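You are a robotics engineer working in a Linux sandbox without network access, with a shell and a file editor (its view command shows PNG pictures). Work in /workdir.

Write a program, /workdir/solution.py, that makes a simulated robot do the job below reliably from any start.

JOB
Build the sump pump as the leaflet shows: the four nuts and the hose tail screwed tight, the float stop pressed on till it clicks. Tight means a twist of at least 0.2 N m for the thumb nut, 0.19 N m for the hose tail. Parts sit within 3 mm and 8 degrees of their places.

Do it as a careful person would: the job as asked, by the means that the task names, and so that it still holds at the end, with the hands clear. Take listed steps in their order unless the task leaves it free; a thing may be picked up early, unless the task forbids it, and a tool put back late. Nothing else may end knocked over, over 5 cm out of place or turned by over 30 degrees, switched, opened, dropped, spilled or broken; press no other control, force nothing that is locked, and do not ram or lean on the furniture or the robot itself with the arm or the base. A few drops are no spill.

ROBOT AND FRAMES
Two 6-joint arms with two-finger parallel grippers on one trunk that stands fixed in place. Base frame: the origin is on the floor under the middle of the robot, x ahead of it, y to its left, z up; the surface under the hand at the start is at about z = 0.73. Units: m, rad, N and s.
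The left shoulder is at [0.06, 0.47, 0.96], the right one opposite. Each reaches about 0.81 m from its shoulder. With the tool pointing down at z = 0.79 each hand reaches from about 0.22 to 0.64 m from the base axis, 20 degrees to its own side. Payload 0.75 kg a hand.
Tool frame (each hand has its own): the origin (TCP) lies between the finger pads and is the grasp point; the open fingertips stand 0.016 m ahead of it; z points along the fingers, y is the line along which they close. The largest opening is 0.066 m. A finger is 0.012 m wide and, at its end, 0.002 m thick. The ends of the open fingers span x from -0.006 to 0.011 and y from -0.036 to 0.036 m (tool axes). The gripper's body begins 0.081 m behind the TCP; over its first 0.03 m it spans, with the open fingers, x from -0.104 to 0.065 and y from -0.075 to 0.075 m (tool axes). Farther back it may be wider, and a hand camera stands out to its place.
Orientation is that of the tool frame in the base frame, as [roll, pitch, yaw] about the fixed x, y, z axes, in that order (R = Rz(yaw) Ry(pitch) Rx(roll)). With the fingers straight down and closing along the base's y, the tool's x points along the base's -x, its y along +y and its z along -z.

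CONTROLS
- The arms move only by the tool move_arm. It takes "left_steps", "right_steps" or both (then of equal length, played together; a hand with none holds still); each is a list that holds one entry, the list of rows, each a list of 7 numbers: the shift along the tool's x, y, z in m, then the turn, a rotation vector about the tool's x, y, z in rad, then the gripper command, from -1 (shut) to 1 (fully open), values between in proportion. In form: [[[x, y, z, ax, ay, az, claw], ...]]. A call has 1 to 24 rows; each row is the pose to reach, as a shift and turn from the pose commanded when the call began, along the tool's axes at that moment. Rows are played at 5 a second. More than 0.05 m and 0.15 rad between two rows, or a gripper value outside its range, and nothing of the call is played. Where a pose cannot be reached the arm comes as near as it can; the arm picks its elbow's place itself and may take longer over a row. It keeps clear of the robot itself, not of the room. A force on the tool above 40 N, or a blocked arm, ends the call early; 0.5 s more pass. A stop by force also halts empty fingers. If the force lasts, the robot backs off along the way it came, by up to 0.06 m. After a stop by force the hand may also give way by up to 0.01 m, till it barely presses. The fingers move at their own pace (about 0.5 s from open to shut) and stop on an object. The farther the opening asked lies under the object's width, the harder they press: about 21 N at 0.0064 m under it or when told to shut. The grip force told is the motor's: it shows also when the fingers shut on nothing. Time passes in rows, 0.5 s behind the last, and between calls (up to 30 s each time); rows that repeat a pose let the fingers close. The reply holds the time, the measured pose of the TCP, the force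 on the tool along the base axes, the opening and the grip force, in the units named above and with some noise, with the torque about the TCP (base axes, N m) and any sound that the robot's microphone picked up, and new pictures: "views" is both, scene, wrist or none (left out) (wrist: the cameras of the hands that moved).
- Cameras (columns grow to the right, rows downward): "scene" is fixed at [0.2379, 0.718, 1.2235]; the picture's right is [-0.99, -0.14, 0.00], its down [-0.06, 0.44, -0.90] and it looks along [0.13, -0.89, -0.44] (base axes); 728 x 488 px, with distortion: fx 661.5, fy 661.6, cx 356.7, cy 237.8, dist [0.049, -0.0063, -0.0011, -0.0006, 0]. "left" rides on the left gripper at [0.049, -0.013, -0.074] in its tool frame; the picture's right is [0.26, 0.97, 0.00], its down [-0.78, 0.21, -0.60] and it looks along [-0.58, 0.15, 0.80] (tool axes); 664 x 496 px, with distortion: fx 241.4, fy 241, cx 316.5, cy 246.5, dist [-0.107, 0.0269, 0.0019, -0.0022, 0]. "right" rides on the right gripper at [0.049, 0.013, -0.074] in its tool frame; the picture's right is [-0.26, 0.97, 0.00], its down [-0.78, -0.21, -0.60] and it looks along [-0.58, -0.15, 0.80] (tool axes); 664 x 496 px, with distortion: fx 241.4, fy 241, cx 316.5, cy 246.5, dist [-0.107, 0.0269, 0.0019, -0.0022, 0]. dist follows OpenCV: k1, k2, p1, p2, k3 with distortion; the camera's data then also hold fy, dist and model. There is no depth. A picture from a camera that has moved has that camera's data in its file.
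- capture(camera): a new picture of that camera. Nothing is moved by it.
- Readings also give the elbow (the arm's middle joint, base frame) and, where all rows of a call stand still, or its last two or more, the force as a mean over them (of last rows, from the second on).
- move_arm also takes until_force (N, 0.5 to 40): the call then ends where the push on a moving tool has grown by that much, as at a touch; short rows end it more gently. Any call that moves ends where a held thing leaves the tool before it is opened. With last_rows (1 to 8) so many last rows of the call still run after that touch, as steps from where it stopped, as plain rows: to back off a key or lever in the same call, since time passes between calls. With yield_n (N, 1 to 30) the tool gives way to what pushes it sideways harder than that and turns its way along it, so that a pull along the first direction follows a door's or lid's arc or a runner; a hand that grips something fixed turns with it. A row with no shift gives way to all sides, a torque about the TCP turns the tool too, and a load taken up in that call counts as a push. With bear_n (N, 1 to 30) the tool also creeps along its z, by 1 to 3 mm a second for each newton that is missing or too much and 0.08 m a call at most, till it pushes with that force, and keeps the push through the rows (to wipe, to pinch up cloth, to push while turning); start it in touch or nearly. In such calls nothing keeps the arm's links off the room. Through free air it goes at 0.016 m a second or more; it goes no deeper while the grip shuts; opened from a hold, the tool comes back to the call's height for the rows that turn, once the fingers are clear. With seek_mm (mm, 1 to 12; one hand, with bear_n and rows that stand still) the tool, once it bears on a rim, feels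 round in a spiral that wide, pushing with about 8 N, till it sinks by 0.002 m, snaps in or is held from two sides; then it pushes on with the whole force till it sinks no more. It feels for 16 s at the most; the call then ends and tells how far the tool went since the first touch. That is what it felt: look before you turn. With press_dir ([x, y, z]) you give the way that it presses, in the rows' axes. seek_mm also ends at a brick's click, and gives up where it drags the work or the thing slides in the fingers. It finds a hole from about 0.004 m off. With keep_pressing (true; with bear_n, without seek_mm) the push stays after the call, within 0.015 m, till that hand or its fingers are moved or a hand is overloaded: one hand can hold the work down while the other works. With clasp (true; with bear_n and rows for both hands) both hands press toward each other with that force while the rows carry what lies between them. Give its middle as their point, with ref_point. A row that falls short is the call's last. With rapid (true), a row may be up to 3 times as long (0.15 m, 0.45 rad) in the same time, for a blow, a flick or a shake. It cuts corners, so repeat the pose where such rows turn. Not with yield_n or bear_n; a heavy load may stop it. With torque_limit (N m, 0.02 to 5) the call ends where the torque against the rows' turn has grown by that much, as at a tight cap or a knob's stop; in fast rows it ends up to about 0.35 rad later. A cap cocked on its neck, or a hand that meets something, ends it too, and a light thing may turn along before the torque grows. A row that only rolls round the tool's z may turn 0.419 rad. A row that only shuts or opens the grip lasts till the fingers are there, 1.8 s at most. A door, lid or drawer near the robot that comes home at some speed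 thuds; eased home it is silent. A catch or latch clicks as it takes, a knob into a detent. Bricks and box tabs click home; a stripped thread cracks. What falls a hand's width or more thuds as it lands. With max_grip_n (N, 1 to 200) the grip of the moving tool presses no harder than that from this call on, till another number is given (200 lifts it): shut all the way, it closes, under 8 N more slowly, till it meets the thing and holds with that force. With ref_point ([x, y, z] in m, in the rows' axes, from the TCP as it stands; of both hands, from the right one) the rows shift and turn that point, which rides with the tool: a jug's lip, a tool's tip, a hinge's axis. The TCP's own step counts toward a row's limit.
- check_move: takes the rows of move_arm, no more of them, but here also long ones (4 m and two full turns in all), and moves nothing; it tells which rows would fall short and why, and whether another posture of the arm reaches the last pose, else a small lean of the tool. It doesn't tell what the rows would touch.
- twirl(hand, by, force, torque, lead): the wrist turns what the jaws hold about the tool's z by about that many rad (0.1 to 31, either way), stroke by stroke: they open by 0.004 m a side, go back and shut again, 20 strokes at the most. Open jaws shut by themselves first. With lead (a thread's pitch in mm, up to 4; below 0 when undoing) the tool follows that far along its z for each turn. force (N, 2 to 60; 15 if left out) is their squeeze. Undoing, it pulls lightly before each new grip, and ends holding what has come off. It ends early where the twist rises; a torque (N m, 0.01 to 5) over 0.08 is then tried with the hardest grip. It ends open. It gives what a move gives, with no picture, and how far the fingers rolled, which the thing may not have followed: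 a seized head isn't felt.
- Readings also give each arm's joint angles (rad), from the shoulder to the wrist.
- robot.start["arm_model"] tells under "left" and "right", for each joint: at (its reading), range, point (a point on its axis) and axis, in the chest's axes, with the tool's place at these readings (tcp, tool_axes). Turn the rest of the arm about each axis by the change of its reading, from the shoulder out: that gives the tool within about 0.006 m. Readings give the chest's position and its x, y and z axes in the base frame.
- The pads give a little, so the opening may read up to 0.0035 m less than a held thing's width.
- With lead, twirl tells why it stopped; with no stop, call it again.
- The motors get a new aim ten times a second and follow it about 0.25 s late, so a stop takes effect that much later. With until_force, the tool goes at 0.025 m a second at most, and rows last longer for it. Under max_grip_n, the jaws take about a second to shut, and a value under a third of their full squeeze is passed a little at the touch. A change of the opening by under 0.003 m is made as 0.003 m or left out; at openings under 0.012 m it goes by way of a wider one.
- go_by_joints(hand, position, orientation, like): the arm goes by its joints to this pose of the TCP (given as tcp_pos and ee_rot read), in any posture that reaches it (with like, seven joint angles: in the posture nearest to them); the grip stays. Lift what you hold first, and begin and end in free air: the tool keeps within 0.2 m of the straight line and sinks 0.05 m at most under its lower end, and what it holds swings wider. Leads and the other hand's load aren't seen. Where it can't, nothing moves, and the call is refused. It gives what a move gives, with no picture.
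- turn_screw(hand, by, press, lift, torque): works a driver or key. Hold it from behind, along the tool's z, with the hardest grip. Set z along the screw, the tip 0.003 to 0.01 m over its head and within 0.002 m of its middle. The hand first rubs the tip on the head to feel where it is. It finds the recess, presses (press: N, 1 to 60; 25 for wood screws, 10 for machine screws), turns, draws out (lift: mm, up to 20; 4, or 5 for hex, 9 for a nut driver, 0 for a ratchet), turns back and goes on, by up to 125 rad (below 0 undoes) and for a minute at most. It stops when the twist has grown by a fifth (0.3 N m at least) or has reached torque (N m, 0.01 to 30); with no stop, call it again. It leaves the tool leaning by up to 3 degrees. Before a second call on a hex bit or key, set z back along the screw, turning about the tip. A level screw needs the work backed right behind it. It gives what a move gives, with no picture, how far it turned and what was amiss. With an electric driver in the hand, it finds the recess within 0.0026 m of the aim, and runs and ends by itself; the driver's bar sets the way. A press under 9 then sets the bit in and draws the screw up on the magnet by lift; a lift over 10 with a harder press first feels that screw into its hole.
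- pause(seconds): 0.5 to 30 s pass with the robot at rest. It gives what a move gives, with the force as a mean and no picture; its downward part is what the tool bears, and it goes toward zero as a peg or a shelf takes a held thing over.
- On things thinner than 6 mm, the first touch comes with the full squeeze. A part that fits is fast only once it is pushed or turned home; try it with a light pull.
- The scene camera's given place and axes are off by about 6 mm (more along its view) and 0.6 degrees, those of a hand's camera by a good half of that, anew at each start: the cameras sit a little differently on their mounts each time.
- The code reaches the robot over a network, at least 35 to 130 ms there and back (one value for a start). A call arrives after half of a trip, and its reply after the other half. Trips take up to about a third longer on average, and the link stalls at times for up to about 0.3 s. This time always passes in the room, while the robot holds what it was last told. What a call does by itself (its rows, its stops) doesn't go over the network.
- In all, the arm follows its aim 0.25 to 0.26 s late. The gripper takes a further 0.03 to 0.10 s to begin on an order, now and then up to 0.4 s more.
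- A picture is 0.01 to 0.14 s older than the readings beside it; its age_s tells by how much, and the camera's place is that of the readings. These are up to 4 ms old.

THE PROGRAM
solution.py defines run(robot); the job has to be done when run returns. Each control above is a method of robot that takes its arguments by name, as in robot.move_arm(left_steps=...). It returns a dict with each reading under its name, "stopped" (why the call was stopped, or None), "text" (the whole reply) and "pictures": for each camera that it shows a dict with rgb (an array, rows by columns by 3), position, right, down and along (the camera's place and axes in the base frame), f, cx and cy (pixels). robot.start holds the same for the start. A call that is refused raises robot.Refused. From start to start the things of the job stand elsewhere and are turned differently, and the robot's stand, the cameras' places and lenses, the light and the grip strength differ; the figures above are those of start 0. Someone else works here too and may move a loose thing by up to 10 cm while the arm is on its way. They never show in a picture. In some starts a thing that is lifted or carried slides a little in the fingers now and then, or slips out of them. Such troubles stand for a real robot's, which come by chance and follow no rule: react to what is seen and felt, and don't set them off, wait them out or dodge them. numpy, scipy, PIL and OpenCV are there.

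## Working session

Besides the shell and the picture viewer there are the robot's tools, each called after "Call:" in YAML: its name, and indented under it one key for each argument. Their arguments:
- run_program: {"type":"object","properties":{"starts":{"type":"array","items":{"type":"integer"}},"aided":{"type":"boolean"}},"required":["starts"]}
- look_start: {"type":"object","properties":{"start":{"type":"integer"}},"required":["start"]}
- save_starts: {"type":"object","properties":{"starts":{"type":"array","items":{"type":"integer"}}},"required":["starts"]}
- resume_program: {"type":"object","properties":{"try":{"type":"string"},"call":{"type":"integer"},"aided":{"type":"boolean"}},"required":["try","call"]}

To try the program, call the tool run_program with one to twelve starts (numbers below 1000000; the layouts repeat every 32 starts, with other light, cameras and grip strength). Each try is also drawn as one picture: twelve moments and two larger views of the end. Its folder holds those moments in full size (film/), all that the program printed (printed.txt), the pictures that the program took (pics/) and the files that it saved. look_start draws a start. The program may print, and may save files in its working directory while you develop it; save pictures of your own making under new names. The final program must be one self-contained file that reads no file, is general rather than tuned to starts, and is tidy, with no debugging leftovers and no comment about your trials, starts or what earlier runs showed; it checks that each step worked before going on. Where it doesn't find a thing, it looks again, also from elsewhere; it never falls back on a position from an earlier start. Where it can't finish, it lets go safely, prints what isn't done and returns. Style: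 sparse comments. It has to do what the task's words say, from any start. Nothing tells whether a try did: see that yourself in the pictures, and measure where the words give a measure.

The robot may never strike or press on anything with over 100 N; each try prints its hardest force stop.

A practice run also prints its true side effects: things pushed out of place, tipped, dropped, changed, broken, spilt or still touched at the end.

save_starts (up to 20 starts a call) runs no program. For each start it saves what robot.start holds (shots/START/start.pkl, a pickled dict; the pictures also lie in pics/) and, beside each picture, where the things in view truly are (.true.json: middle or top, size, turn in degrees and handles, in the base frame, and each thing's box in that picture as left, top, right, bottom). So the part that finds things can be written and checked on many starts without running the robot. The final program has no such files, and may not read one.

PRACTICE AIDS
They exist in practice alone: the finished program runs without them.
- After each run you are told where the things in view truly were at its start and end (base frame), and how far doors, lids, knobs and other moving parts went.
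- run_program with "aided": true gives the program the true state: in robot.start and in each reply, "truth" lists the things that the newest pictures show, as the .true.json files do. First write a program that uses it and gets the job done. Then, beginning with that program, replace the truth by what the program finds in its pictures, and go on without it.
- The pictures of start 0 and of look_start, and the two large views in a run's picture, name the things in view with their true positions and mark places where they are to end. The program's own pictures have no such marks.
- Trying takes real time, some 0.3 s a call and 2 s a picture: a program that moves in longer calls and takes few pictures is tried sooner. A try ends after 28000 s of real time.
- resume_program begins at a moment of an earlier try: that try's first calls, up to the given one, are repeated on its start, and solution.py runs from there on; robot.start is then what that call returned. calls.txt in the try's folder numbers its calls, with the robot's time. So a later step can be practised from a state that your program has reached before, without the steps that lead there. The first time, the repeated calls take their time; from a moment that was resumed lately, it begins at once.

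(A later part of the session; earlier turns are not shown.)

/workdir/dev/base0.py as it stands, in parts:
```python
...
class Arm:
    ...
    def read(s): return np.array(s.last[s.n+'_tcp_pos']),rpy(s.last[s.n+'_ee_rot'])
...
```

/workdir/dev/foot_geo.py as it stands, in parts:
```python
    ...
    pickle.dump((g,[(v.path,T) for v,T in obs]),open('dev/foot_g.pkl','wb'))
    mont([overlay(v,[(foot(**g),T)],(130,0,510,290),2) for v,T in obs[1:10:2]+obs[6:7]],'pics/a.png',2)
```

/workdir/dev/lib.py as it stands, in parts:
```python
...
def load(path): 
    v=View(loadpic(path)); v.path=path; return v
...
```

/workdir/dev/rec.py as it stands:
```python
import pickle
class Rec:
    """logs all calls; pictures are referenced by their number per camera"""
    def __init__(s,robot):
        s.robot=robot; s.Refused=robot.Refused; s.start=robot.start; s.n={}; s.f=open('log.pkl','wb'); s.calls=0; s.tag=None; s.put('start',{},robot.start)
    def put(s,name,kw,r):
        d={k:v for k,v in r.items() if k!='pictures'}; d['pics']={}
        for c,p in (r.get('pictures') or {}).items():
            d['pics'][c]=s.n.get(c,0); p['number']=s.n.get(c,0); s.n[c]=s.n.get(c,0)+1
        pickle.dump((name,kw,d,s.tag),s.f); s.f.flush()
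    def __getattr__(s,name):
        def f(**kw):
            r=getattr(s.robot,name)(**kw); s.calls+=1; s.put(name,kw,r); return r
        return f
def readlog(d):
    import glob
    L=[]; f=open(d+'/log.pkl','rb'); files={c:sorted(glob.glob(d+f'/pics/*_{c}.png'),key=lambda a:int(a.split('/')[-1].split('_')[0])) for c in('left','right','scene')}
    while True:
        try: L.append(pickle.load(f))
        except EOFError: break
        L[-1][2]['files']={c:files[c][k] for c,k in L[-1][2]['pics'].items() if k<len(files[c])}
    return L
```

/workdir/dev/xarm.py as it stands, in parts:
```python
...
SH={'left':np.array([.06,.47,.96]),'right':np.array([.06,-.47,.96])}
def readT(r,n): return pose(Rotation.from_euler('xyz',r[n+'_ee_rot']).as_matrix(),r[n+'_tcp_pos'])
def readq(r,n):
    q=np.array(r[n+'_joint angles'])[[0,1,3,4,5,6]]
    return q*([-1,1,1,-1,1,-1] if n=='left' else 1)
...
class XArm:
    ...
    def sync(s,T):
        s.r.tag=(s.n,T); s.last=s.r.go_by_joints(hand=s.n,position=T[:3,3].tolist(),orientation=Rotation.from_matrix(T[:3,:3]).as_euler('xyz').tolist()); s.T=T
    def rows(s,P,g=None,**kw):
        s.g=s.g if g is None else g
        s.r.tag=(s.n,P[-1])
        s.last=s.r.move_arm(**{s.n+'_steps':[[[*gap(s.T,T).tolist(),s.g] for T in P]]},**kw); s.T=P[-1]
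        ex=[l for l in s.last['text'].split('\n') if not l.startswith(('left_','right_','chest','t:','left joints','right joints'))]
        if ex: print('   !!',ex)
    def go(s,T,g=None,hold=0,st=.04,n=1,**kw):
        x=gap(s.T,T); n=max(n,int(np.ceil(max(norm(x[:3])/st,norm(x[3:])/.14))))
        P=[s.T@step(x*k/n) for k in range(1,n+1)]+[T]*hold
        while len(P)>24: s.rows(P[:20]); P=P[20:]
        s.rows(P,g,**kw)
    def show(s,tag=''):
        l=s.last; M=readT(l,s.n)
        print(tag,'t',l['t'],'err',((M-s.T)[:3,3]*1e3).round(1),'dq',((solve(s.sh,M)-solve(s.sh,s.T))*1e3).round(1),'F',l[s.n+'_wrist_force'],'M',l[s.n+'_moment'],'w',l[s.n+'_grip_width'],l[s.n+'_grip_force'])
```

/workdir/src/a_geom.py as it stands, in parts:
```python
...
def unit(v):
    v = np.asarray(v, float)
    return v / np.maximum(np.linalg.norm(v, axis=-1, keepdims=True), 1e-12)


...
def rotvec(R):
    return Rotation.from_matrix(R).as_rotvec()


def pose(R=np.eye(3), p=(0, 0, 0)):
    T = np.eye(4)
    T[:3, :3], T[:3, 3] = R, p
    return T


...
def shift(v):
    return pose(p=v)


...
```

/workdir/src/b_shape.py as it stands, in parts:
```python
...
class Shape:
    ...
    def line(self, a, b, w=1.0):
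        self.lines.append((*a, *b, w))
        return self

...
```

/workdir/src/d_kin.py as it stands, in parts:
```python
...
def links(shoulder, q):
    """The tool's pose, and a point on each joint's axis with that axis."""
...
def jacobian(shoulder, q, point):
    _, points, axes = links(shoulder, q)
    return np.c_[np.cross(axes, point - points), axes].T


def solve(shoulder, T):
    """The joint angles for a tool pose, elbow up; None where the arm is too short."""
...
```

```bash
cd /workdir; d=$(ls -d runs/* | tail -1); cat $d/o.txt | sed 's/  */ /g; s/\. / /g; s/\.\]/]/g' | awk '{print}' | cut -d'q' -f1,2 
```

```text
sync 3.2 cmd [0 0 0 0 0 0] q [-7.8 6.4 17.9 1.6 5.7 6.2] 
pause 4.3 cmd [0 0 0 0 0 0] q [-8 11 13.1 1.3 4 4.1] 
pause 5.4 cmd [0 0 0 0 0 0] q [-7.8 11.6 11.7 1.3 4.7 4.3] 
pause 6.9 cmd [0 0 0 0 0 0] q [-7.3 12.2 10.3 1.3 5.5 4.8] 
pause 10.5 cmd [0 0 0 0 0 0] q [-6.8 11.8 11.6 2.4 2.5 3 ] 
pause 21.1 cmd [0 0 0 0 0 0] q [-5.6 13.7 8.5 2.4 3.8 2.3] 
stair 21.8 cmd [4 4 4 4 4 4] q [-3.3 14.3 8.1 2.5 3.5 3.5] 
stair 22.6 cmd [8 8 8 8 8 8] q [ 0.3 15.4 12.3 7.9 5.1 3.9] 
stair 23.4 cmd [12 12 12 12 12 12] q [ 7.8 19.3 15 8.5 7.4 11.3] 
stair 24.1 cmd [16 16 16 16 16 16] q [11 26.7 17.9 13.6 17.9 13.4] 
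stair 24.9 cmd [20 20 20 20 20 20] q [12.5 28.7 21.9 17.2 18.7 16.1] 
stair 25.7 cmd [24 24 24 24 24 24] q [18.5 33.1 28.8 20.4 21.2 21.4] 
stair 26.5 cmd [28 28 28 28 28 28] q [19.1 34.3 35.7 27.1 20.8 20.5] 
stair 27.3 cmd [32 32 32 32 32 32] q [27.1 38.7 36.3 27.4 26.6 28.5] 
stair 28.1 cmd [36 36 36 36 36 36] q [31.4 47.2 35.1 31.1 35.1 33.2] 
stair 28.9 cmd [40 40 40 40 40 40] q [32.7 47.5 45.7 37 33.8 33.2] 
stair 29.6 cmd [44 44 44 44 44 44] q [36.6 53.7 47.1 43 46.8 36.2] 
stair 30.4 cmd [48 48 48 48 48 48] q [41.7 55.5 50.5 47.1 45.1 40.4] 
stair 31.2 cmd [44 44 44 44 44 44] q [41.6 54.8 51.8 46 42.6 40.4] 
stair 32.0 cmd [40 40 40 40 40 40] q [42 54.8 51.7 38.6 43.3 40.2] 
stair 32.7 cmd [36 36 36 36 36 36] q [41.9 54.6 49.4 32.8 39.1 40.2] 
stair 33.5 cmd [32 32 32 32 32 32] q [39.3 54.4 48.6 31.1 35.3 37.8] 
stair 34.3 cmd [28 28 28 28 28 28] q [36.2 53.4 45.2 28.8 30.9 33.2] 
stair 35.0 cmd [24 24 24 24 24 24] q [30.6 52.6 40.3 21.4 28 29.1] 
stair 35.8 cmd [20 20 20 20 20 20] q [27.2 48 38.2 17.8 16 25.4] 
stair 36.6 cmd [16 16 16 16 16 16] q [22 46.7 34.5 16.1 16.1 21.7] 
stair 37.4 cmd [12 12 12 12 12 12] q [18.1 41.3 33 14.7 7.2 16 ] 
stair 38.1 cmd [8 8 8 8 8 8] q [16.2 38 30.5 7.2 6.3 16.9] 
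stair 38.9 cmd [4 4 4 4 4 4] q [10.4 32.7 29.6 6.1 -0.5 9.3] 
stair 39.7 cmd [ 0 -0 -0 -0 0 0] q [ 8.6 31.9 20.2 0.2 -0.1 7 ] 
stair 40.5 cmd [-4 -4 -4 -4 -4 -4] q [ 0.4 27.8 16 -0.6 -3.7 -1.1] 
stair 41.2 cmd [-8 -8 -8 -8 -8 -8] q [-0.3 25.2 7.5 -8.2 -4.6 -2 ] 
stair 42.0 cmd [-12 -12 -12 -12 -12 -12] q [ -6.9 20.2 5.7 -10.7 -11.8 -7.9] 
stair 42.8 cmd [-16 -16 -16 -16 -16 -16] q [-10.1 17.7 1.6 -16 -12.1 -11.8] 
stair 43.5 cmd [-20 -20 -20 -20 -20 -20] q [-14.6 13.8 -3.3 -18.2 -17.4 -14.6] 
stair 44.3 cmd [-24 -24 -24 -24 -24 -24] q [-15.9 11.4 -10.3 -25.5 -19.9 -16 ] 
stair 45.1 cmd [-28 -28 -28 -28 -28 -28] q [-19.3 7 -12.7 -28.5 -22.2 -20.6] 
stair 45.9 cmd [-32 -32 -32 -32 -32 -32] q [-27.4 0.2 -15.9 -28.1 -29.6 -30.7] 
stair 46.6 cmd [-30 -30 -30 -30 -30 -30] q [-27.3 -0.7 -15.9 -28 -33.6 -30.4] 
stair 47.4 cmd [-28 -28 -28 -28 -28 -28] q [-26.7 -1 -16.4 -30.1 -29.8 -29.4] 
stair 48.2 cmd [-26 -26 -26 -26 -26 -26] q [-26.6 -0.8 -16.8 -30.2 -29.6 -29.3] 
stair 49.0 cmd [-24 -24 -24 -24 -24 -24] q [-27.1 -2 -15 -25 -25.2 -31.2] 
stair 49.7 cmd [-22 -22 -22 -22 -22 -22] q [-26.5 -2.2 -14.2 -23 -23.8 -29.2] 
stair 50.5 cmd [-20 -20 -20 -20 -20 -20] q [-26.3 -1.4 -11.7 -23.1 -25 -28.9] 
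stair 51.3 cmd [-18 -18 -18 -18 -18 -18] q [-22.3 -1.8 -8 -20.1 -14.2 -25.9] 
stair 52.0 cmd [-16 -16 -16 -16 -16 -16] q [-21.5 -0.7 -9.8 -20.1 -13.5 -25.1] 
stair 52.8 cmd [-14 -14 -14 -14 -14 -14] q [-20.4 -0.6 -6.5 -16.1 -18.8 -23 ] 
stair 53.6 cmd [-12 -12 -12 -12 -12 -12] q [-17.1 -1.1 -6.1 -16.2 -13.7 -19.7] 
stair 54.4 cmd [-10 -10 -10 -10 -10 -10] q [-15.4 -1.1 -4.8 -16.2 -13 -18 ] 
stair 55.1 cmd [-8 -8 -8 -8 -8 -8] q [-14.4 1 -4.9 -13 -5.9 -15.9] 
stair 55.9 cmd [-6 -6 -6 -6 -6 -6] q [-11.1 1.7 -1.3 -13.1 -9.2 -12.5] 
stair 56.7 cmd [-4 -4 -4 -4 -4 -4] q [ -9.2 3.7 -1.6 -7.9 -5 -10.9] 
stair 57.5 cmd [-2 -2 -2 -2 -2 -2] q [ -9.4 6.1 1.5 -1.6 -5.6 -12.6] 
stair 58.2 cmd [ 0 -0 -0 -0 0 0] q [-5.9 10.1 1.9 -1.3 4 -7.2] 
stair 59.0 cmd [2 2 2 2 2 2] q [-5.4 10.4 1.8 -1.3 3.9 -6.7] 
stair 59.8 cmd [4 4 4 4 4 4] q [-3 12.5 7 4.3 4.4 -3.6] 
stair 60.5 cmd [6 6 6 6 6 6] q [-1.6 12.5 14.5 4.4 -1.2 -2.2] 
stair 61.3 cmd [8 8 8 8 8 8] q [ 2.1 17.9 14.4 5 11.6 2.4] 
stair 62.1 cmd [10 10 10 10 10 10] q [ 4.9 20.9 14.4 5.3 15.6 4.1] 
stair 63.0 cmd [12 12 12 12 12 12] q [ 8 21.5 14.2 5.4 11.1 8.1] 
stair 63.7 cmd [14 14 14 14 14 14] q [ 7.6 23.3 14.2 11 20.2 7.6] 
stair 64.5 cmd [16 16 16 16 16 16] q [10.2 24.6 15.5 13.3 18.5 10.7] 
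pause 65.6 cmd [16 16 16 16 16 16] q [10.5 24.3 16.7 13.2 17.6 10 ] 
pause 67.1 cmd [16 16 16 16 16 16] q [10.3 25.9 15.7 13.2 18.9 8.8] 
pause 70.7 cmd [16 16 16 16 16 16] q [10.9 27 14.7 13.3 20.9 9.4] 
```

```bash
cd /workdir; cat > /tmp/r.py <<'E'
exec(open('/workdir/dev/xarm.py').read())
L=readlog('runs/009_start0'); q0=solve(SH['right'],L[2][3][1])
for name,kw,d,tag in L[2:8]+L[48:]:
    q=readq(d,'right'); M=readT(d,'right'); K=links(SH['right'],q)[0]
    print(name[:4],d['t'],int((solve(SH['right'],tag[1])-q0)[0]*1e3),((q-q0)*1e3).round().astype(int).tolist(),((M-K)[:3,3]*1e3).round(1),(gap(K,M)[3:]*1e3).round(1),(M[:3,3]*1e3).round(1))
E
python3 /tmp/r.py; tail -3 runs/009_start0/calls.txt | cut -c1-400
```

```text
go_b 3.2 0 [-8, 6, 17, 2, 5, 4] [-0.3 -0.5 -0.6] [0.4 2.5 1.9] [ 417.6 -156.7  921.8]
paus 4.3 0 [-8, 11, 12, 2, 5, 3] [ 0.  -0.3 -0.4] [0.7 0.5 0.9] [ 418.8 -155.8  921. ]
paus 5.4 0 [-8, 11, 12, 2, 5, 3] [ 0.1 -0.1 -0.3] [0.7 0.5 0.9] [ 418.9 -155.6  921.1]
paus 6.9 0 [-8, 13, 12, 2, 5, 3] [0.2 0.2 0.7] [ 0.6 -1.5  0.9] [ 418.9 -155.3  921.2]
paus 10.5 0 [-8, 13, 10, 2, 5, 3] [-0.3  0.3 -0. ] [-0.5 -1.5 -1.1] [ 418.8 -154.8  921. ]
paus 21.1 0 [-6, 15, 8, 2, 5, 3] [-0.   0.1  0.4] [-0.5 -1.5 -1.1] [ 418.8 -154.   921. ]
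move 52.8 -14 [-20, -1, -6, -17, -17, -25] [ 0.4  0.1 -0.1] [-0.9 -1.4  2.7] [ 432.7 -156.2  932.3]
move 53.6 -12 [-17, -1, -7, -17, -12, -20] [ 0.  -0.1 -0.3] [-0.8 -0.3  0.6] [ 430.8 -155.7  932.4]
move 54.4 -9 [-15, -1, -6, -17, -10, -18] [ 0.3 -0.1 -0.4] [-0.8 -1.3  0.6] [ 429.9 -155.4  932. ]
move 55.1 -8 [-15, 1, -6, -12, -5, -18] [-0.1 -0.2 -0.4] [1.  0.7 1.3] [ 428.1 -155.5  931. ]
move 55.9 -6 [-11, 1, -2, -12, -9, -15] [ 0.1 -0.5 -0.7] [1.1 1.7 2.3] [ 426.8 -154.5  929.6]
move 56.7 -4 [-10, 2, 0, -7, -5, -13] [ 0.1  0.2 -0.5] [0.8 0.7 1.1] [ 424.9 -153.6  928.7]
move 57.5 -2 [-10, 6, 0, -2, -3, -13] [-0.1  0.1 -0.6] [-0.4 -0.4 -0.1] [ 423.6 -153.3  926.6]
move 58.2 0 [-6, 9, 1, -2, 5, -8] [-0.2 -0.1 -0.9] [-0.6  1.6  0.9] [ 420.8 -153.4  924.6]
move 59.0 1 [-6, 11, 1, -2, 4, -6] [-0.4 -0.  -0.1] [-0.7  0.6 -1.1] [ 420.7 -153.2  924.5]
move 59.8 3 [-3, 13, 7, 3, 7, -6] [0.3 0.3 0.1] [-1.3 -2.5  2.7] [ 418.  -152.6  922. ]
move 60.5 5 [-3, 13, 14, 3, 0, -4] [-0.5  0.6 -0.1] [-1.3 -0.5  0.7] [ 416.8 -152.7  919.8]
move 61.3 8 [3, 18, 14, 5, 14, 1] [ 0.6 -0.3 -0.2] [-0.1 -1.5  2.3] [ 413.5 -153.1  917.4]
move 62.1 10 [4, 22, 14, 5, 16, 3] [-0.3  0.2  0.3] [-0.3 -0.5  0.3] [ 411.9 -152.7  916. ]
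move 63.0 12 [8, 22, 14, 5, 14, 6] [0.4 0.2 0. ] [-0.5 -2.5  2.3] [ 411.6 -151.   915.7]
move 63.7 13 [8, 23, 14, 12, 21, 6] [ 0.4 -0.4 -0.3] [1.  0.2 1.8] [ 409.6 -151.6  915. ]
move 64.5 16 [10, 25, 14, 12, 21, 10] [-0.1  0.1 -0.3] [-1.3 -0.8  0.8] [ 408.4 -150.4  914. ]
paus 65.6 16 [10, 25, 14, 12, 21, 10] [-0.3  0.1 -0.5] [-1.2 -0.8 -0.2] [ 408.2 -150.4  913.8]
paus 67.1 16 [10, 27, 15, 12, 21, 10] [-0.   0.3  0.2] [-1.3 -1.8 -1.2] [ 408.2 -150.5  913.3]
paus 70.7 16 [11, 27, 15, 12, 21, 10] [-0.  0. -0.] [-1.3  0.2 -0.2] [ 407.9 -150.4  913.1]
64 65.6 s pause
65 67.1 s pause
66 70.7 s pause
```

```bash
cd /workdir; cat > solution.py <<'E'
exec(open('/workdir/dev/xarm.py').read())
def run(robot):
    robot=Rec(robot); rng=np.random.default_rng(1)
    a=XArm(robot,'right'); F=open('o.txt','w')
    L=XArm(robot,'left'); L.sync(pose(DOWN,[.3,.4,1.0]))
    def show(tag):
        l=a.last; M=readT(l,a.n); qr=readq(l,a.n)
        print(tag,l['t'],'c',((a.T-T)[:3,3]*1e3).round(1).tolist(),'e',((M-a.T)[:3,3]*1e3).round(1).tolist(),(rotvec(M[:3,:3]@a.T[:3,:3].T)*1e3).round().astype(int).tolist(),'dq',((qr-solve(a.sh,a.T))*1e3).round().astype(int).tolist(),file=F)
    def to(*dqs,**kw): a.rows([links(a.sh,q0+np.array(d)*1e-3)[0] for d in dqs],**kw)
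    T=pose(rot(Z*.7)@DOWN,[.42,-.15,.93]); q0=solve(a.sh,T)
    a.sync(T); show('sync')
    for i in range(8): a.rows([T]); show('zero')
    for i in range(8): a.rows([shift([0,0,-.0001*(i%2)])@T]); show('tiny')
    for i in range(8): a.rows([shift([0,0,-.0005*(i%2)])@T]*3); show('tiny3')
    for i in range(16): a.rows([shift([0,0,-.003*i])@T]); show('down')
    a.go(T)
    for i in range(10): a.rows([shift([0,0,-.003*i])@T]*4); show('down4')
    a.go(T)
    amp=np.array([8,16,12,4,4,10.])
    for x in range(6):
        to(*[amp*s*(-1)**i for i,s in enumerate(np.linspace(2.,0,12))]); show('dither1')
    for x in range(6):
        to(*[amp*s*(-1)**(i//2) for i,s in enumerate(np.linspace(1.5,0,20))]); show('dither2')
    for x in range(6):
        a.go(shift([0,0,.03])@T);a.go(T,hold=2); show('fromabove')
    for x in range(6):
        a.go(shift([0,0,.03])@T);a.go(T,hold=2,until_force=30); show('slow')
    for x in range(6):
        a.go(shift([0,0,.03])@T);a.sync(T); show('joints')
E
```

```text
(no output)
```

Call:
run_program:
  starts: [0]
  aided: true

```text
start 0: the program ran to its end; ended at 138 s after 102 calls; force stops 0; side effects: none; picture: runs/010_start0/film.png
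truly, at the start (base frame, m): pump foot middle [0.427, -0.157, 0.794], turned -89.0 degrees; inlet screen middle [0.55, -0.043, 0.75], turned -95.0 degrees; ceramic shaft middle [0.571, -0.1, 0.779], turned -89.0 degrees; thrust bush middle [0.319, -0.136, 0.746], turned 70.0 degrees; pump casing middle [0.581, 0.185, 0.764], turned 168.0 degrees; impeller middle [0.536, -0.171, 0.764], turned 13.0 degrees; casing seal middle [0.569, -0.31, 0.754], turned -89.0 degrees; pump motor middle [0.543, -0.533, 0.781], turned 164.0 degrees; stud washer middle [0.425, 0.01, 0.751], turned -89.0 degrees; stud washer middle [0.425, 0.062, 0.751], turned -89.0 degrees; stud washer middle [0.37, 0.01, 0.751], turned -89.0 degrees; stud washer middle [0.37, 0.062, 0.751], turned -89.0 degrees; check valve middle [0.316, 0.163, 0.759], turned 38.0 degrees; switch float middle [0.415, -0.515, 0.76], turned -21.0 degrees; thumb nut middle [0.336, -0.453, 0.749], turned -96.0 degrees; thumb nut middle [0.392, -0.398, 0.749], turned 144.0 degrees
truly, at the end (base frame, m): pump foot middle [0.427, -0.157, 0.794], turned -89.0 degrees; inlet screen middle [0.55, -0.043, 0.75], turned -95.0 degrees; ceramic shaft middle [0.571, -0.1, 0.779], turned -89.0 degrees; thrust bush middle [0.319, -0.136, 0.746], turned 70.0 degrees; pump casing middle [0.581, 0.185, 0.764], turned 168.0 degrees; impeller middle [0.536, -0.171, 0.764], turned 13.0 degrees; casing seal middle [0.569, -0.31, 0.754], turned -89.0 degrees; pump motor middle [0.543, -0.533, 0.781], turned 164.0 degrees; stud washer middle [0.425, 0.01, 0.751], turned -89.0 degrees; stud washer middle [0.425, 0.062, 0.751], turned -89.0 degrees; stud washer middle [0.37, 0.01, 0.751], turned -89.0 degrees; stud washer middle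 [0.37, 0.062, 0.751], turned -89.0 degrees; check valve middle [0.316, 0.163, 0.759], turned 38.0 degrees; thumb nut middle [0.336, -0.453, 0.749], turned -96.0 degrees; thumb nut middle [0.392, -0.398, 0.749], turned 144.0 degrees; thumb nut middle [0.504, -0.325, 0.749], turned 25.0 degrees
```

```bash
cd /workdir; d=$(ls -d runs/* | tail -1); cat $d/o.txt | sed 's/, / /g; s/c .0.0 0.0 /c /; s/[][]//g' 
```

```text
sync 3.3 c 0.0 e -2.2 -6.5 -8.4 -16 20 -15 dq -8 6 21 2 0 6
zero 4.0 c 0.0 e -2.0 -6.2 -8.5 -16 20 -14 dq -8 6 19 2 0 6
zero 4.8 c 0.0 e -2.0 -6.1 -8.4 -16 20 -14 dq -8 6 19 2 0 6
zero 5.6 c 0.0 e -1.7 -5.8 -8.4 -16 20 -14 dq -8 6 19 2 0 6
zero 6.3 c 0.0 e -1.7 -5.7 -8.3 -16 20 -14 dq -8 6 19 2 0 6
zero 7.1 c 0.0 e -1.7 -5.5 -8.3 -14 18 -14 dq -8 6 17 2 0 6
zero 7.9 c 0.0 e -1.6 -5.4 -8.2 -14 18 -14 dq -8 6 17 2 0 6
zero 8.7 c 0.0 e -1.6 -5.3 -8.2 -14 18 -14 dq -8 8 17 2 0 6
zero 9.5 c 0.0 e -1.3 -5.2 -8.2 -14 18 -14 dq -6 8 17 2 0 6
tiny 10.2 c 0.0 e -1.2 -5.1 -8.2 -14 18 -14 dq -6 8 17 2 0 6
tiny 11.0 c -0.1 e -1.2 -5.0 -8.1 -14 17 -12 dq -6 8 17 2 0 6
tiny 11.8 c 0.0 e -1.2 -4.9 -8.1 -14 17 -12 dq -6 8 15 2 0 6
tiny 12.5 c -0.1 e -1.2 -4.8 -8.0 -14 17 -12 dq -6 8 15 2 0 4
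tiny 13.3 c 0.0 e -1.2 -4.7 -8.1 -13 17 -12 dq -6 8 15 2 0 4
tiny 14.1 c -0.1 e -1.6 -4.8 -7.9 -13 17 -12 dq -6 8 15 2 0 4
tiny 14.9 c 0.0 e -1.6 -4.7 -8.0 -13 17 -12 dq -6 8 15 2 0 4
tiny 15.6 c -0.1 e -1.6 -4.6 -7.9 -13 17 -12 dq -6 8 15 2 0 4
tiny3 16.8 c 0.0 e -1.5 -4.5 -8.0 -13 17 -12 dq -6 8 15 2 0 4
tiny3 18.0 c -0.5 e -1.4 -4.3 -7.6 -13 17 -12 dq -6 7 13 2 -1 4
tiny3 19.2 c 0.0 e -1.2 -4.2 -8.3 -13 17 -12 dq -6 9 14 2 -2 4
tiny3 20.3 c -0.5 e -1.2 -4.1 -7.9 -14 16 -10 dq -6 8 13 2 -1 4
tiny3 21.5 c 0.0 e -1.2 -4.0 -8.5 -12 17 -10 dq -6 9 14 2 -2 4
tiny3 22.7 c -0.5 e -1.1 -4.2 -8.0 -14 16 -10 dq -4 8 13 0 -1 4
tiny3 23.8 c 0.0 e -1.1 -4.1 -8.5 -14 16 -10 dq -4 9 14 0 -2 4
tiny3 25.0 c -0.5 e -1.1 -4.0 -8.0 -14 16 -10 dq -4 8 11 0 -1 4
down 25.8 c 0.0 e -1.1 -3.9 -8.5 -14 16 -10 dq -4 9 12 0 0 4
down 26.6 c -3.0 e -1.0 -3.7 -6.0 -13 14 -10 dq -4 8 6 0 5 4
down 27.3 c -6.0 e 0.2 -2.6 -5.5 -11 12 -10 dq -4 11 0 0 5 4
down 28.1 c -9.0 e 0.6 -2.2 -4.4 -7 10 -8 dq -4 10 -1 0 4 4
down 28.9 c -12.0 e 1.0 -1.9 -3.9 -7 10 -8 dq -4 11 -3 0 6 4
down 29.7 c -15.0 e 0.2 -2.6 -4.2 -7 10 -8 dq -4 8 2 0 2 4
down 30.4 c -18.0 e 0.2 -2.6 -3.6 -7 10 -8 dq -4 6 0 0 6 4
down 31.2 c -21.0 e 0.5 -2.2 -4.2 -7 10 -8 dq -4 9 0 0 3 4
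down 32.0 c -24.0 e 0.4 -2.1 -3.6 -7 10 -8 dq -4 9 -2 0 7 4
down 32.8 c -27.0 e 0.2 -2.5 -3.8 -7 10 -8 dq -4 8 0 0 5 4
down 33.5 c -30.0 e 0.5 -2.3 -4.1 -9 8 -8 dq -4 10 -1 0 4 4
down 34.3 c -33.0 e 0.3 -2.3 -3.4 -9 8 -8 dq -4 6 1 0 5 4
down 35.1 c -36.0 e 0.2 -2.4 -4.2 -9 8 -8 dq -4 8 1 0 5 4
down 35.9 c -39.0 e 0.4 -2.2 -4.2 -10 10 -9 dq -4 10 -4 0 8 4
down 36.6 c -42.0 e 0.4 -2.2 -3.7 -9 8 -9 dq -4 8 -3 0 7 4
down 37.4 c -45.0 e 0.4 -2.1 -4.0 -9 8 -9 dq -4 10 0 0 5 4
down4 39.8 c 0.0 e -3.1 -4.5 -20.0 -31 35 -7 dq -3 34 15 0 0 4
down4 41.1 c -3.0 e -2.3 -3.7 -16.8 -28 31 -7 dq -3 29 9 0 3 4
down4 42.5 c -6.0 e -1.2 -2.9 -13.7 -23 24 -7 dq -3 27 3 0 5 4
down4 43.9 c -9.0 e -0.5 -2.0 -11.6 -19 20 -7 dq -3 24 -1 0 4 4
down4 45.3 c -12.0 e -0.8 -2.1 -10.4 -17 17 -6 dq -3 21 0 0 5 4
down4 46.6 c -15.0 e -1.0 -2.3 -9.1 -17 17 -6 dq -3 18 2 0 4 4
down4 48.0 c -18.0 e -0.3 -2.1 -6.7 -13 14 -7 dq -3 15 -4 0 8 4
down4 49.4 c -21.0 e -0.2 -1.4 -5.9 -11 11 -7 dq -3 12 -2 0 5 4
down4 50.8 c -24.0 e -0.6 -2.1 -5.4 -10 10 -7 dq -3 9 2 0 4 4
down4 52.1 c -27.0 e -0.4 -1.8 -3.7 -9 8 -7 dq -3 8 0 0 6 4
dither1 55.9 c 0.0 -0.0 0.0 e -3.1 -2.4 -12.6 -21 22 2 dq 1 20 12 -2 0 -3
dither1 58.9 c 0.0 -0.0 0.0 e -3.0 -2.2 -13.7 -22 23 4 dq 1 22 12 0 -2 -3
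dither1 61.8 c 0.0 -0.0 0.0 e -1.8 -1.4 -12.0 -18 19 0 dq 1 22 8 0 -2 -1
dither1 64.8 c 0.0 -0.0 0.0 e -1.0 -1.5 -12.6 -20 18 4 dq 1 23 5 -3 -2 -3
dither1 67.8 c 0.0 -0.0 0.0 e -2.9 -1.5 -12.7 -19 20 4 dq 3 22 10 -2 -2 -1
dither1 70.8 c 0.0 -0.0 0.0 e -2.8 -2.0 -12.3 -21 22 4 dq 1 20 8 0 2 -3
dither2 75.3 c 0.0 -0.0 0.0 e -2.8 -1.9 -12.9 -19 23 -1 dq 1 22 8 0 0 1
dither2 79.9 c 0.0 -0.0 0.0 e -2.4 -2.7 -11.4 -21 21 -3 dq -1 20 7 0 4 1
dither2 84.5 c 0.0 -0.0 0.0 e -2.5 -2.3 -11.9 -18 19 -1 dq -1 18 12 -2 -2 1
dither2 89.1 c 0.0 -0.0 0.0 e -1.9 -2.0 -12.8 -18 19 -1 dq 1 22 8 -2 -2 3
dither2 93.6 c 0.0 -0.0 0.0 e -3.1 -2.1 -13.2 -19 25 -2 dq -1 22 12 2 0 -1
dither2 98.2 c 0.0 -0.0 0.0 e -2.1 -1.5 -12.4 -18 16 4 dq 1 20 10 -2 -3 -3
fromabove 100.2 c 0.0 e -0.6 -0.6 -6.9 -10 7 4 dq 1 11 5 -2 -3 -3
fromabove 102.1 c 0.0 e -0.9 -0.7 -5.4 -9 5 4 dq 1 8 5 -2 -2 -3
fromabove 104.0 c 0.0 e -0.4 -0.6 -4.3 -10 6 4 dq 1 8 1 -2 0 -3
fromabove 106.0 c 0.0 e -0.8 -0.7 -5.5 -10 6 4 dq 1 8 5 -2 -2 -3
fromabove 107.9 c 0.0 e -1.4 -1.2 -6.2 -10 7 4 dq 1 8 8 -2 -3 -3
fromabove 109.9 c 0.0 e -0.8 -0.8 -5.2 -9 5 4 dq 1 8 5 -2 -2 -3
slow 112.8 c 0.0 e 0.1 -0.1 -4.2 -9 5 4 dq 1 9 -2 -2 2 -3
slow 115.8 c 0.0 e -0.2 -0.2 -4.1 -9 5 4 dq 1 9 -2 -2 2 -3
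slow 118.7 c 0.0 e -1.3 -1.1 -6.4 -12 8 4 dq 1 9 7 -2 -2 -3
slow 121.7 c 0.0 e -1.7 -1.7 -7.1 -12 8 4 dq 1 9 10 -2 -3 -3
slow 124.6 c 0.0 e -1.7 -1.6 -5.9 -10 7 4 dq 1 6 12 -2 -5 -3
slow 127.6 c 0.0 e -1.2 -1.1 -4.7 -7 6 4 dq 1 6 7 -2 -2 -3
joints 129.2 c 0.0 e -0.8 -0.8 -4.0 -7 6 3 dq 1 6 3 -2 0 -3
joints 130.9 c 0.0 e -0.5 -0.8 -3.7 -7 6 4 dq 1 6 3 -2 0 -3
joints 132.5 c 0.0 e -0.5 -0.5 -4.0 -6 5 4 dq 1 6 3 -2 0 -3
joints 134.2 c 0.0 e -0.7 -1.0 -4.2 -7 6 4 dq 1 6 5 -2 0 -3
joints 135.8 c 0.0 e -0.9 -0.8 -4.6 -7 6 4 dq 1 6 5 -2 -2 -3
joints 137.5 c 0.0 e -0.5 -0.9 -3.9 -7 6 4 dq 1 6 5 -2 0 -3
```

```bash
cd /workdir; export OMP_NUM_THREADS=1 OPENBLAS_NUM_THREADS=1; cat > dev/sagfit.py <<'E'
exec(open('/workdir/dev/xarm.py').read())
def feats(sh,q):
    T,p,a=links(sh,q)
    g=lambda c,j: np.r_[np.cross(a[:j+1],c-p[:j+1])@[0,0,-1.],np.zeros(5-j)]
    R0=rot(Z*q[0]); up=R0@rot(Y*q[1])
    return np.array([g(p[1]+unit(p[2]-p[1]),1),g(p[1]+up[:,0],1),g(p[2]+unit(p[3]-p[2]),2)-g(p[2],2),g(p[3]+T[:3,2],5)-g(p[3],5),g(p[3]+T[:3,0],5)-g(p[3],5)]).T
ALL=[]
for run in sorted(glob.glob('runs/008*'))+['runs/010_start0']:
    L=readlog(run)
    for n in SH:
        D=[]
        for k in range(2,len(L)):
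            name,kw,d,tag=L[k]
            if tag[0]!=n or name!='move_arm': continue
            q=readq(d,n); qc=solve(SH[n],tag[1]); mv=q-readq(L[k-1][2],n)
            tau=jacobian(SH[n],q,readT(d,n)[:3,3]).T@np.r_[d[n+'_wrist_force'],d[n+'_moment']]
            D.append((q,qc,mv,feats(SH[n],q),tau))
        if not D: continue
        ALL+=D; print(run,n,end=' ')
        for j,cols in enumerate([[],[0,2,3],[2,3],[3,4],[3,4],[4]]):
            A=np.array([np.r_[d[4][j],d[3][j,cols],1] for d in D]); b=np.array([d[0][j]-d[1][j] for d in D])*1e3
            x=np.linalg.lstsq(A,b,rcond=None)[0]
            mv=[(d[4][j]*np.sign(d[2][j])) for d in D if abs(d[2][j])>.004]
            print('| kp',int(1e3/x[0]),'rms',(A@x-b).std().round(1),'fr',np.median(mv).round(2),end=' ')
        print()
D=ALL
for j,cols in enumerate([[],[0,2,3],[2,3],[3,4],[3,4],[4]]):
    A=np.array([np.r_[d[4][j],d[3][j,cols],1] for d in D]); b=np.array([d[0][j]-d[1][j] for d in D])*1e3
    x=np.linalg.lstsq(A,b,rcond=None)[0]; print(j,x,(A@x-b).std())
import matplotlib; matplotlib.use('Agg'); import matplotlib.pyplot as plt
f,ax=plt.subplots(2,6,figsize=(18,6))
for j in range(6):
    ax[0,j].scatter([d[4][j] for d in D],[(d[0][j]-d[1][j])*1e3 for d in D],s=4)
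    ax[1,j].scatter([np.arcsinh(d[2][j]*300) for d in D],[d[4][j] for d in D],s=4)
plt.tight_layout(); plt.savefig('pics/a.png',dpi=80)
E
python3 dev/sagfit.py
```

```text
runs/008_start1 left | kp 438 rms 4.4 fr -0.06 | kp -76 rms 12.0 fr 0.1 | kp 98 rms 6.1 fr -0.98 | kp -309 rms 3.2 fr 0.02 | kp -539 rms 3.9 fr 0.57 | kp 8 rms 4.6 fr -0.01 
runs/008_start1 right | kp 4630 rms 3.2 fr -0.05 | kp -132 rms 10.5 fr 0.02 | kp 145 rms 5.7 fr -0.79 | kp 853 rms 2.8 fr -0.01 | kp -1025 rms 3.8 fr 0.48 | kp 8 rms 4.5 fr -0.03 
runs/008_start22 left | kp 792 rms 3.8 fr -0.07 | kp -321 rms 10.4 fr 0.24 | kp 135 rms 6.4 fr -0.96 | kp 314 rms 2.8 fr -0.01 | kp -471 rms 5.3 fr 0.59 | kp 9 rms 4.6 fr -0.02 
runs/008_start22 right | kp 538 rms 4.8 fr -0.07 | kp -134 rms 10.6 fr 0.31 | kp 102 rms 4.8 fr -0.89 | kp -390 rms 4.1 fr -0.0 | kp -327 rms 4.4 fr 0.39 | kp 11 rms 6.9 fr -0.02 
runs/008_start26 left | kp 7571 rms 4.8 fr 0.04 | kp -95 rms 10.0 fr 0.17 | kp 116 rms 7.4 fr -0.97 | kp -303 rms 3.2 fr 0.03 | kp -1748 rms 4.1 fr 0.68 | kp 12 rms 4.4 fr -0.02 
runs/008_start26 right | kp 289 rms 3.5 fr -0.01 | kp -174 rms 12.4 fr 0.26 | kp 105 rms 8.1 fr -1.02 | kp 1019 rms 3.6 fr -0.02 | kp -321 rms 4.7 fr 0.51 | kp 9 rms 5.6 fr -0.02 
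runs/008_start6 left | kp 276 rms 4.5 fr -0.08 | kp -91 rms 10.7 fr 0.2 | kp 99 rms 7.2 fr -0.98 | kp -78 rms 2.9 fr -0.01 | kp -338 rms 4.3 fr 0.64 | kp 9 rms 4.3 fr -0.02 
runs/008_start6 right | kp 281 rms 4.2 fr -0.05 | kp -1494 rms 9.3 fr 0.05 | kp 145 rms 5.4 fr -0.72 | kp -431 rms 3.6 fr 0.04 | kp -1501 rms 4.5 fr 0.3 | kp 7 rms 5.3 fr -0.02 
runs/010_start0 right | kp 459 rms 3.1 fr nan | kp 24281 rms 1.0 fr -0.46 | kp 132 rms 3.2 fr -0.31 | kp -523453 rms 0.0 fr nan | kp -301 rms 2.9 fr 0.03 | kp 106 rms 1.9 fr -0.02 
0 [ 2.09 -0.39] 4.138283353473767
1 [-4.58 -5.44 21.02  5.37  2.95] 11.524771388917697
2 [  8.78  21.73   6.96 -12.52] 7.0591455594886865
3 [-0.93 12.59 -1.7   0.04] 3.4361331701787754
4 [-1.84  3.22 -1.34 -0.28] 4.885412516344764
5 [102.33   1.87   0.29] 5.081703270884028
numpy/_core/fromnumeric.py:3860: RuntimeWarning: Mean of empty slice.
  return _methods._mean(a, axis=axis, dtype=dtype,
numpy/_core/_methods.py:144: RuntimeWarning: invalid value encountered in scalar divide
  ret = ret.dtype.type(ret / rcount)
Traceback (most recent call last):
  File "/workdir/dev/sagfit.py", line 30, in <module>
    import matplotlib; matplotlib.use('Agg'); import matplotlib.pyplot as plt
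    ^^^^^^^^^^^^^^^^^
ModuleNotFoundError: No module named 'matplotlib'
```

```bash
cd /workdir; export OMP_NUM_THREADS=1 OPENBLAS_NUM_THREADS=1; cat > dev/plot.py <<'E'
import numpy as np
from PIL import Image,ImageDraw
def scat(panels,out,cols=3,w=400,h=260,lines=False):
    """panels: list of (title,[(x,y),...])"""
    im=Image.new('RGB',(w*cols,h*((len(panels)+cols-1)//cols)),'white'); d=ImageDraw.Draw(im); C=['blue','red','green','orange','purple','black','brown','gray']
    for k,(title,S) in enumerate(panels):
        ox,oy=(k%cols)*w,(k//cols)*h; X=np.concatenate([s[0] for s in S]); Y=np.concatenate([s[1] for s in S])
        x0,x1,y0,y1=X.min(),X.max()+1e-9,Y.min(),Y.max()+1e-9
        f=lambda x,y:(ox+40+(x-x0)/(x1-x0)*(w-50),oy+h-18-(y-y0)/(y1-y0)*(h-32))
        def ticks(a,b):
            s=10**np.floor(np.log10((b-a)/2.5)); s*=[1,2,5,10][np.searchsorted([7,14,35],(b-a)/s)]; return np.arange(np.ceil(a/s),b/s)*s
        for t in ticks(x0,x1): d.line([f(t,y0),f(t,y1)],fill='#ddd'); d.text((f(t,y0)[0]-6,oy+h-15),f'{t:.4g}',fill='black')
        for t in ticks(y0,y1): d.line([f(x0,t),f(x1,t)],fill='#ddd'); d.text((ox+2,f(x0,t)[1]-5),f'{t:.4g}',fill='black')
        d.text((ox+45,oy+1),title,fill='black')
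        for (xs,ys),c in zip(S,C*9):
            P=[f(x,y) for x,y in zip(xs,ys)]
            if lines and len(P)>1: d.line(P,fill=c)
            for u,v in P: d.rectangle([u-1,v-1,u+1,v+1],fill=c)
    im.save(out)
E
python3 - <<'E'
s=open('/workdir/dev/sagfit.py').read()
s=s.replace("d[n+'_moment']]","0,0,0]").replace("print('| kp'","0 and print('| kp'")
s=s[:s.index('import matplotlib')]+'''
from plot import scat
P=[]
for j in range(6): P.append((f'e vs move j{j}',[(np.arcsinh(np.array([d[2][j] for d in D])*300),np.array([(d[0][j]-d[1][j])*1e3 for d in D]))]))
for j in range(3): P.append((f'e vs tau j{j}',[(np.array([d[4][j] for d in D]),np.array([(d[0][j]-d[1][j])*1e3 for d in D]))]))
scat(P,'pics/a.png')
'''
open('/workdir/dev/sagfit.py','w').write(s)
E
python3 dev/sagfit.py 2>&1 | tail -6
```

```text
0 [ 2.3  -0.39] 4.128050156532493
1 [-4.71 -5.47 21.87  5.47  2.17] 11.504507077668544
2 [  8.65  21.39   6.94 -12.17] 7.0254507854417945
3 [-3.43 12.67 -1.71  0.04] 3.4220331321199677
4 [-1.91  3.17 -1.32 -0.26] 4.869427234408176
5 [-21.86   3.48   0.65] 5.861095693562484
```

View /workdir/pics/a.png

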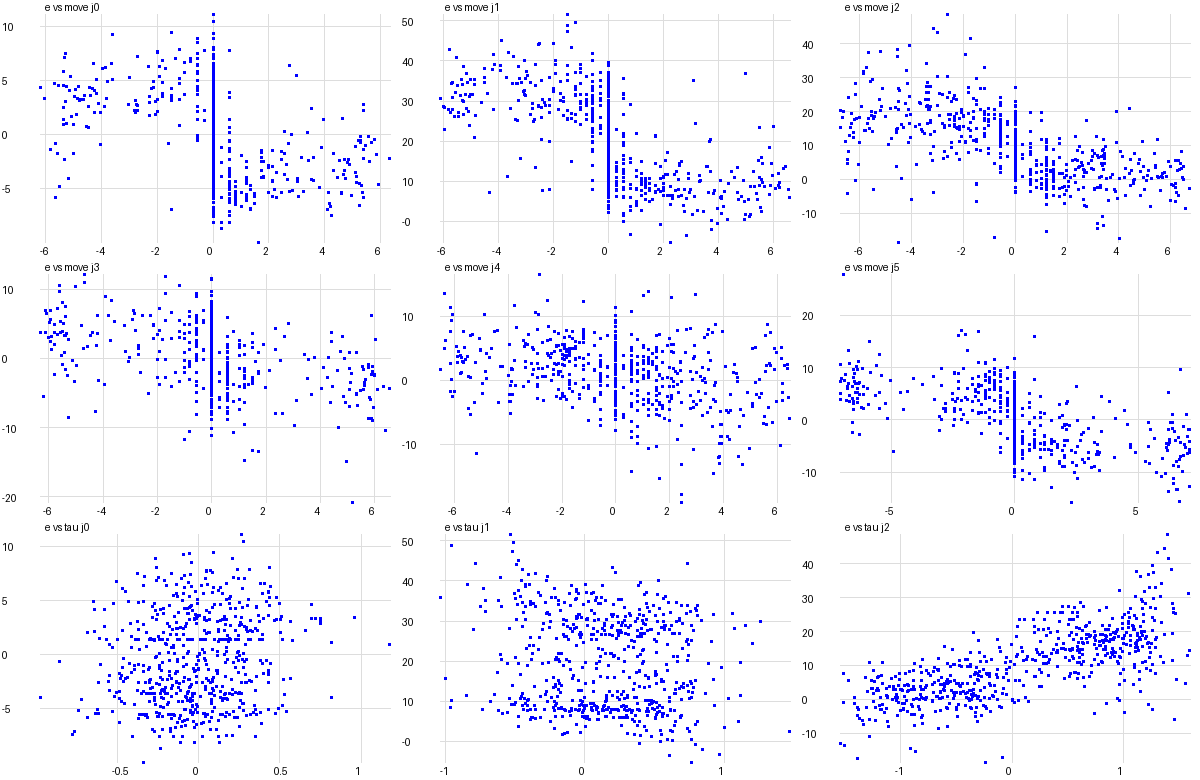

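```bash
cd /workdir; cat > solution.py <<'E'
exec(open('/workdir/dev/xarm.py').read())
def run(robot):
    robot=Rec(robot); rng=np.random.default_rng(1)
    a=XArm(robot,'right'); F=open('o.txt','w')
    L=XArm(robot,'left'); L.sync(pose(DOWN,[.3,.4,1.0]))
    T=pose(rot(Z*.7)@DOWN,[.40,-.2,.97]); q0=solve(a.sh,T); one=np.array([1,1,-1,1,1,1.])
    P=lambda x:links(a.sh,q0+one*x*1e-3)[0]
    out={}
    def rec(tag): out.setdefault(tag,[]).append((a.T,readT(a.last,a.n),readq(a.last,a.n),a.last['t']))
    for mode,st,n in [('j',2,16),('j',8,12),('m',1,24),('m',2,16),('m',4,16),('m',8,12),('m',20,8),('z',8,12),('u',4,12),('h',8,10)]:
        a.sync(P(-120)); a.sync(P(-70)); x=-70
        for i in range(n):
            x+=st
            if mode=='j': a.sync(P(x))
            elif mode=='u': a.rows([P(x)],until_force=30)
            elif mode=='h': a.rows([P(x)]*5)
            else: a.rows([P(x)])
            rec((mode,st))
            if mode=='z': a.rows([P(x)]); rec(('zz',st))
    pickle.dump(out,open('out.pkl','wb'))
E
```

```text
(no output)
```

Call:
run_program:
  starts: [0]
  aided: true

```text
start 0: the program ran to its end; ended at 145 s after 171 calls; force stops 0; side effects: none; picture: runs/011_start0/film.png
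truly, at the start (base frame, m): pump foot middle [0.427, -0.157, 0.794], turned -89.0 degrees; inlet screen middle [0.55, -0.043, 0.75], turned -95.0 degrees; ceramic shaft middle [0.571, -0.1, 0.779], turned -89.0 degrees; thrust bush middle [0.319, -0.136, 0.746], turned 70.0 degrees; pump casing middle [0.581, 0.185, 0.764], turned 168.0 degrees; impeller middle [0.536, -0.171, 0.764], turned 13.0 degrees; casing seal middle [0.569, -0.31, 0.754], turned -89.0 degrees; pump motor middle [0.543, -0.533, 0.781], turned 164.0 degrees; stud washer middle [0.425, 0.01, 0.751], turned -89.0 degrees; stud washer middle [0.425, 0.062, 0.751], turned -89.0 degrees; stud washer middle [0.37, 0.01, 0.751], turned -89.0 degrees; stud washer middle [0.37, 0.062, 0.751], turned -89.0 degrees; check valve middle [0.316, 0.163, 0.759], turned 38.0 degrees; switch float middle [0.415, -0.515, 0.76], turned -21.0 degrees; thumb nut middle [0.336, -0.453, 0.749], turned -96.0 degrees; thumb nut middle [0.392, -0.398, 0.749], turned 144.0 degrees
truly, at the end (base frame, m): pump foot middle [0.427, -0.157, 0.794], turned -89.0 degrees; inlet screen middle [0.55, -0.043, 0.75], turned -95.0 degrees; ceramic shaft middle [0.571, -0.1, 0.779], turned -89.0 degrees; thrust bush middle [0.319, -0.136, 0.746], turned 70.0 degrees; pump casing middle [0.581, 0.185, 0.764], turned 168.0 degrees; impeller middle [0.536, -0.171, 0.764], turned 13.0 degrees; casing seal middle [0.569, -0.31, 0.754], turned -89.0 degrees; pump motor middle [0.543, -0.533, 0.781], turned 164.0 degrees; stud washer middle [0.425, 0.01, 0.751], turned -89.0 degrees; stud washer middle [0.425, 0.062, 0.751], turned -89.0 degrees; stud washer middle [0.37, 0.01, 0.751], turned -89.0 degrees; stud washer middle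 [0.37, 0.062, 0.751], turned -89.0 degrees; check valve middle [0.316, 0.163, 0.759], turned 38.0 degrees; switch float middle [0.415, -0.515, 0.76], turned -21.0 degrees; thumb nut middle [0.336, -0.453, 0.749], turned -96.0 degrees; thumb nut middle [0.392, -0.398, 0.749], turned 144.0 degrees
```

```bash
cd /workdir; cat > /tmp/r.py <<'E'
exec(open('/workdir/dev/xarm.py').read())
from plot import scat
out=pickle.load(open(sorted(glob.glob('runs/*/out.pkl'))[-1],'rb')); P=[]
for k,v in out.items():
    e=np.array([(M-C)[:3,3] for C,M,q,t in v])*1e3; r=np.array([rotvec(M[:3,:3]@C[:3,:3].T) for C,M,q,t in v])*1e3; dq=np.array([q-solve(SH['right'],C) for C,M,q,t in v])*1e3
    print(k,'dt',round((v[-1][3]-v[0][3])/(len(v)-1),2),'pos',e.mean(0),e.std(0),'rot',r.std(0),'dq',dq.mean(0).round(1),dq.std(0).round(1))
    P.append((str(k),[(np.arange(len(e)),e[:,i]-e[:,i].mean()) for i in range(3)]))
scat(P,'pics/a.png',4,330,200,True)
E
python3 /tmp/r.py
```

```text
('j', 2) dt 0.78 pos [-1.82 -4.89 -8.07] [0.26 0.48 0.27] rot [2.39 2.51 2.26] dq [-5.8  6.3 18.4 -2.7 -1.9 -5.1] [1.3 1.9 2.4 2.2 3.3 2.5]
('j', 8) dt 0.78 pos [-1.37 -5.21 -7.99] [0.41 0.28 0.22] rot [2.62 2.7  1.89] dq [-6.7  5.9 18.3 -2.2 -2.  -6.6] [1.7 1.8 2.7 2.5 2.9 2.4]
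('m', 1) dt 0.77 pos [-1.61 -4.92 -7.73] [0.42 0.31 0.4 ] rot [1.54 3.09 2.72] dq [-5.4  7.  16.3 -4.2 -0.  -4.7] [1.1 2.5 2.4 2.2 3.1 2.6]
('m', 2) dt 0.79 pos [-1.62 -4.83 -7.27] [0.51 0.37 0.42] rot [1.85 2.75 1.34] dq [-6.1  6.  15.8 -2.2  0.3 -8.3] [1.4 2.  2.7 2.6 2.9 1.8]
('m', 4) dt 0.77 pos [-1.58 -4.92 -7.76] [0.35 0.29 0.32] rot [2.   2.25 2.57] dq [-5.8  5.5 18.2 -2.6 -3.  -6. ] [1.5 2.  2.5 2.1 2.8 2.7]
('m', 8) dt 0.78 pos [-1.52 -5.06 -8.09] [0.31 0.35 0.2 ] rot [2.36 1.56 2.36] dq [-6.2  6.8 17.5 -2.1 -1.1 -7.1] [1.6 1.3 1.9 2.1 2.6 3.5]
('m', 20) dt 0.77 pos [-1.52 -4.94 -7.87] [0.33 0.36 0.39] rot [1.17 2.11 2.11] dq [-4.1  6.7 16.6 -5.5  0.  -5.9] [1.2 1.1 1.7 0.9 2.2 2.4]
('z', 8) dt 1.58 pos [-1.19 -5.32 -8.04] [0.27 0.22 0.39] rot [2.43 2.55 2.33] dq [-7.2  6.7 17.1 -2.7 -1.3 -7.3] [1.3 1.5 2.8 3.  3.2 2.9]
('zz', 8) dt 1.57 pos [-1.25 -5.05 -7.92] [0.32 0.22 0.41] rot [2.18 2.24 2.47] dq [-6.6  7.5 16.1 -2.4 -0.5 -6.8] [1.7 1.6 2.8 2.9 3.5 3.1]
('u', 4) dt 0.77 pos [-1.86 -5.2  -7.87] [0.36 0.44 0.26] rot [1.79 2.33 1.51] dq [-5.6  4.4 20.1 -3.5 -3.6 -5.9] [1.8 1.5 2.4 1.9 2.4 2.5]
('h', 8) dt 1.57 pos [-1.44 -5.02 -7.95] [0.21 0.32 0.25] rot [2.14 2.05 2.64] dq [-6.7  7.  16.3 -1.6 -0.3 -6.6] [1.  1.5 2.2 1.9 2.8 3.2]
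```

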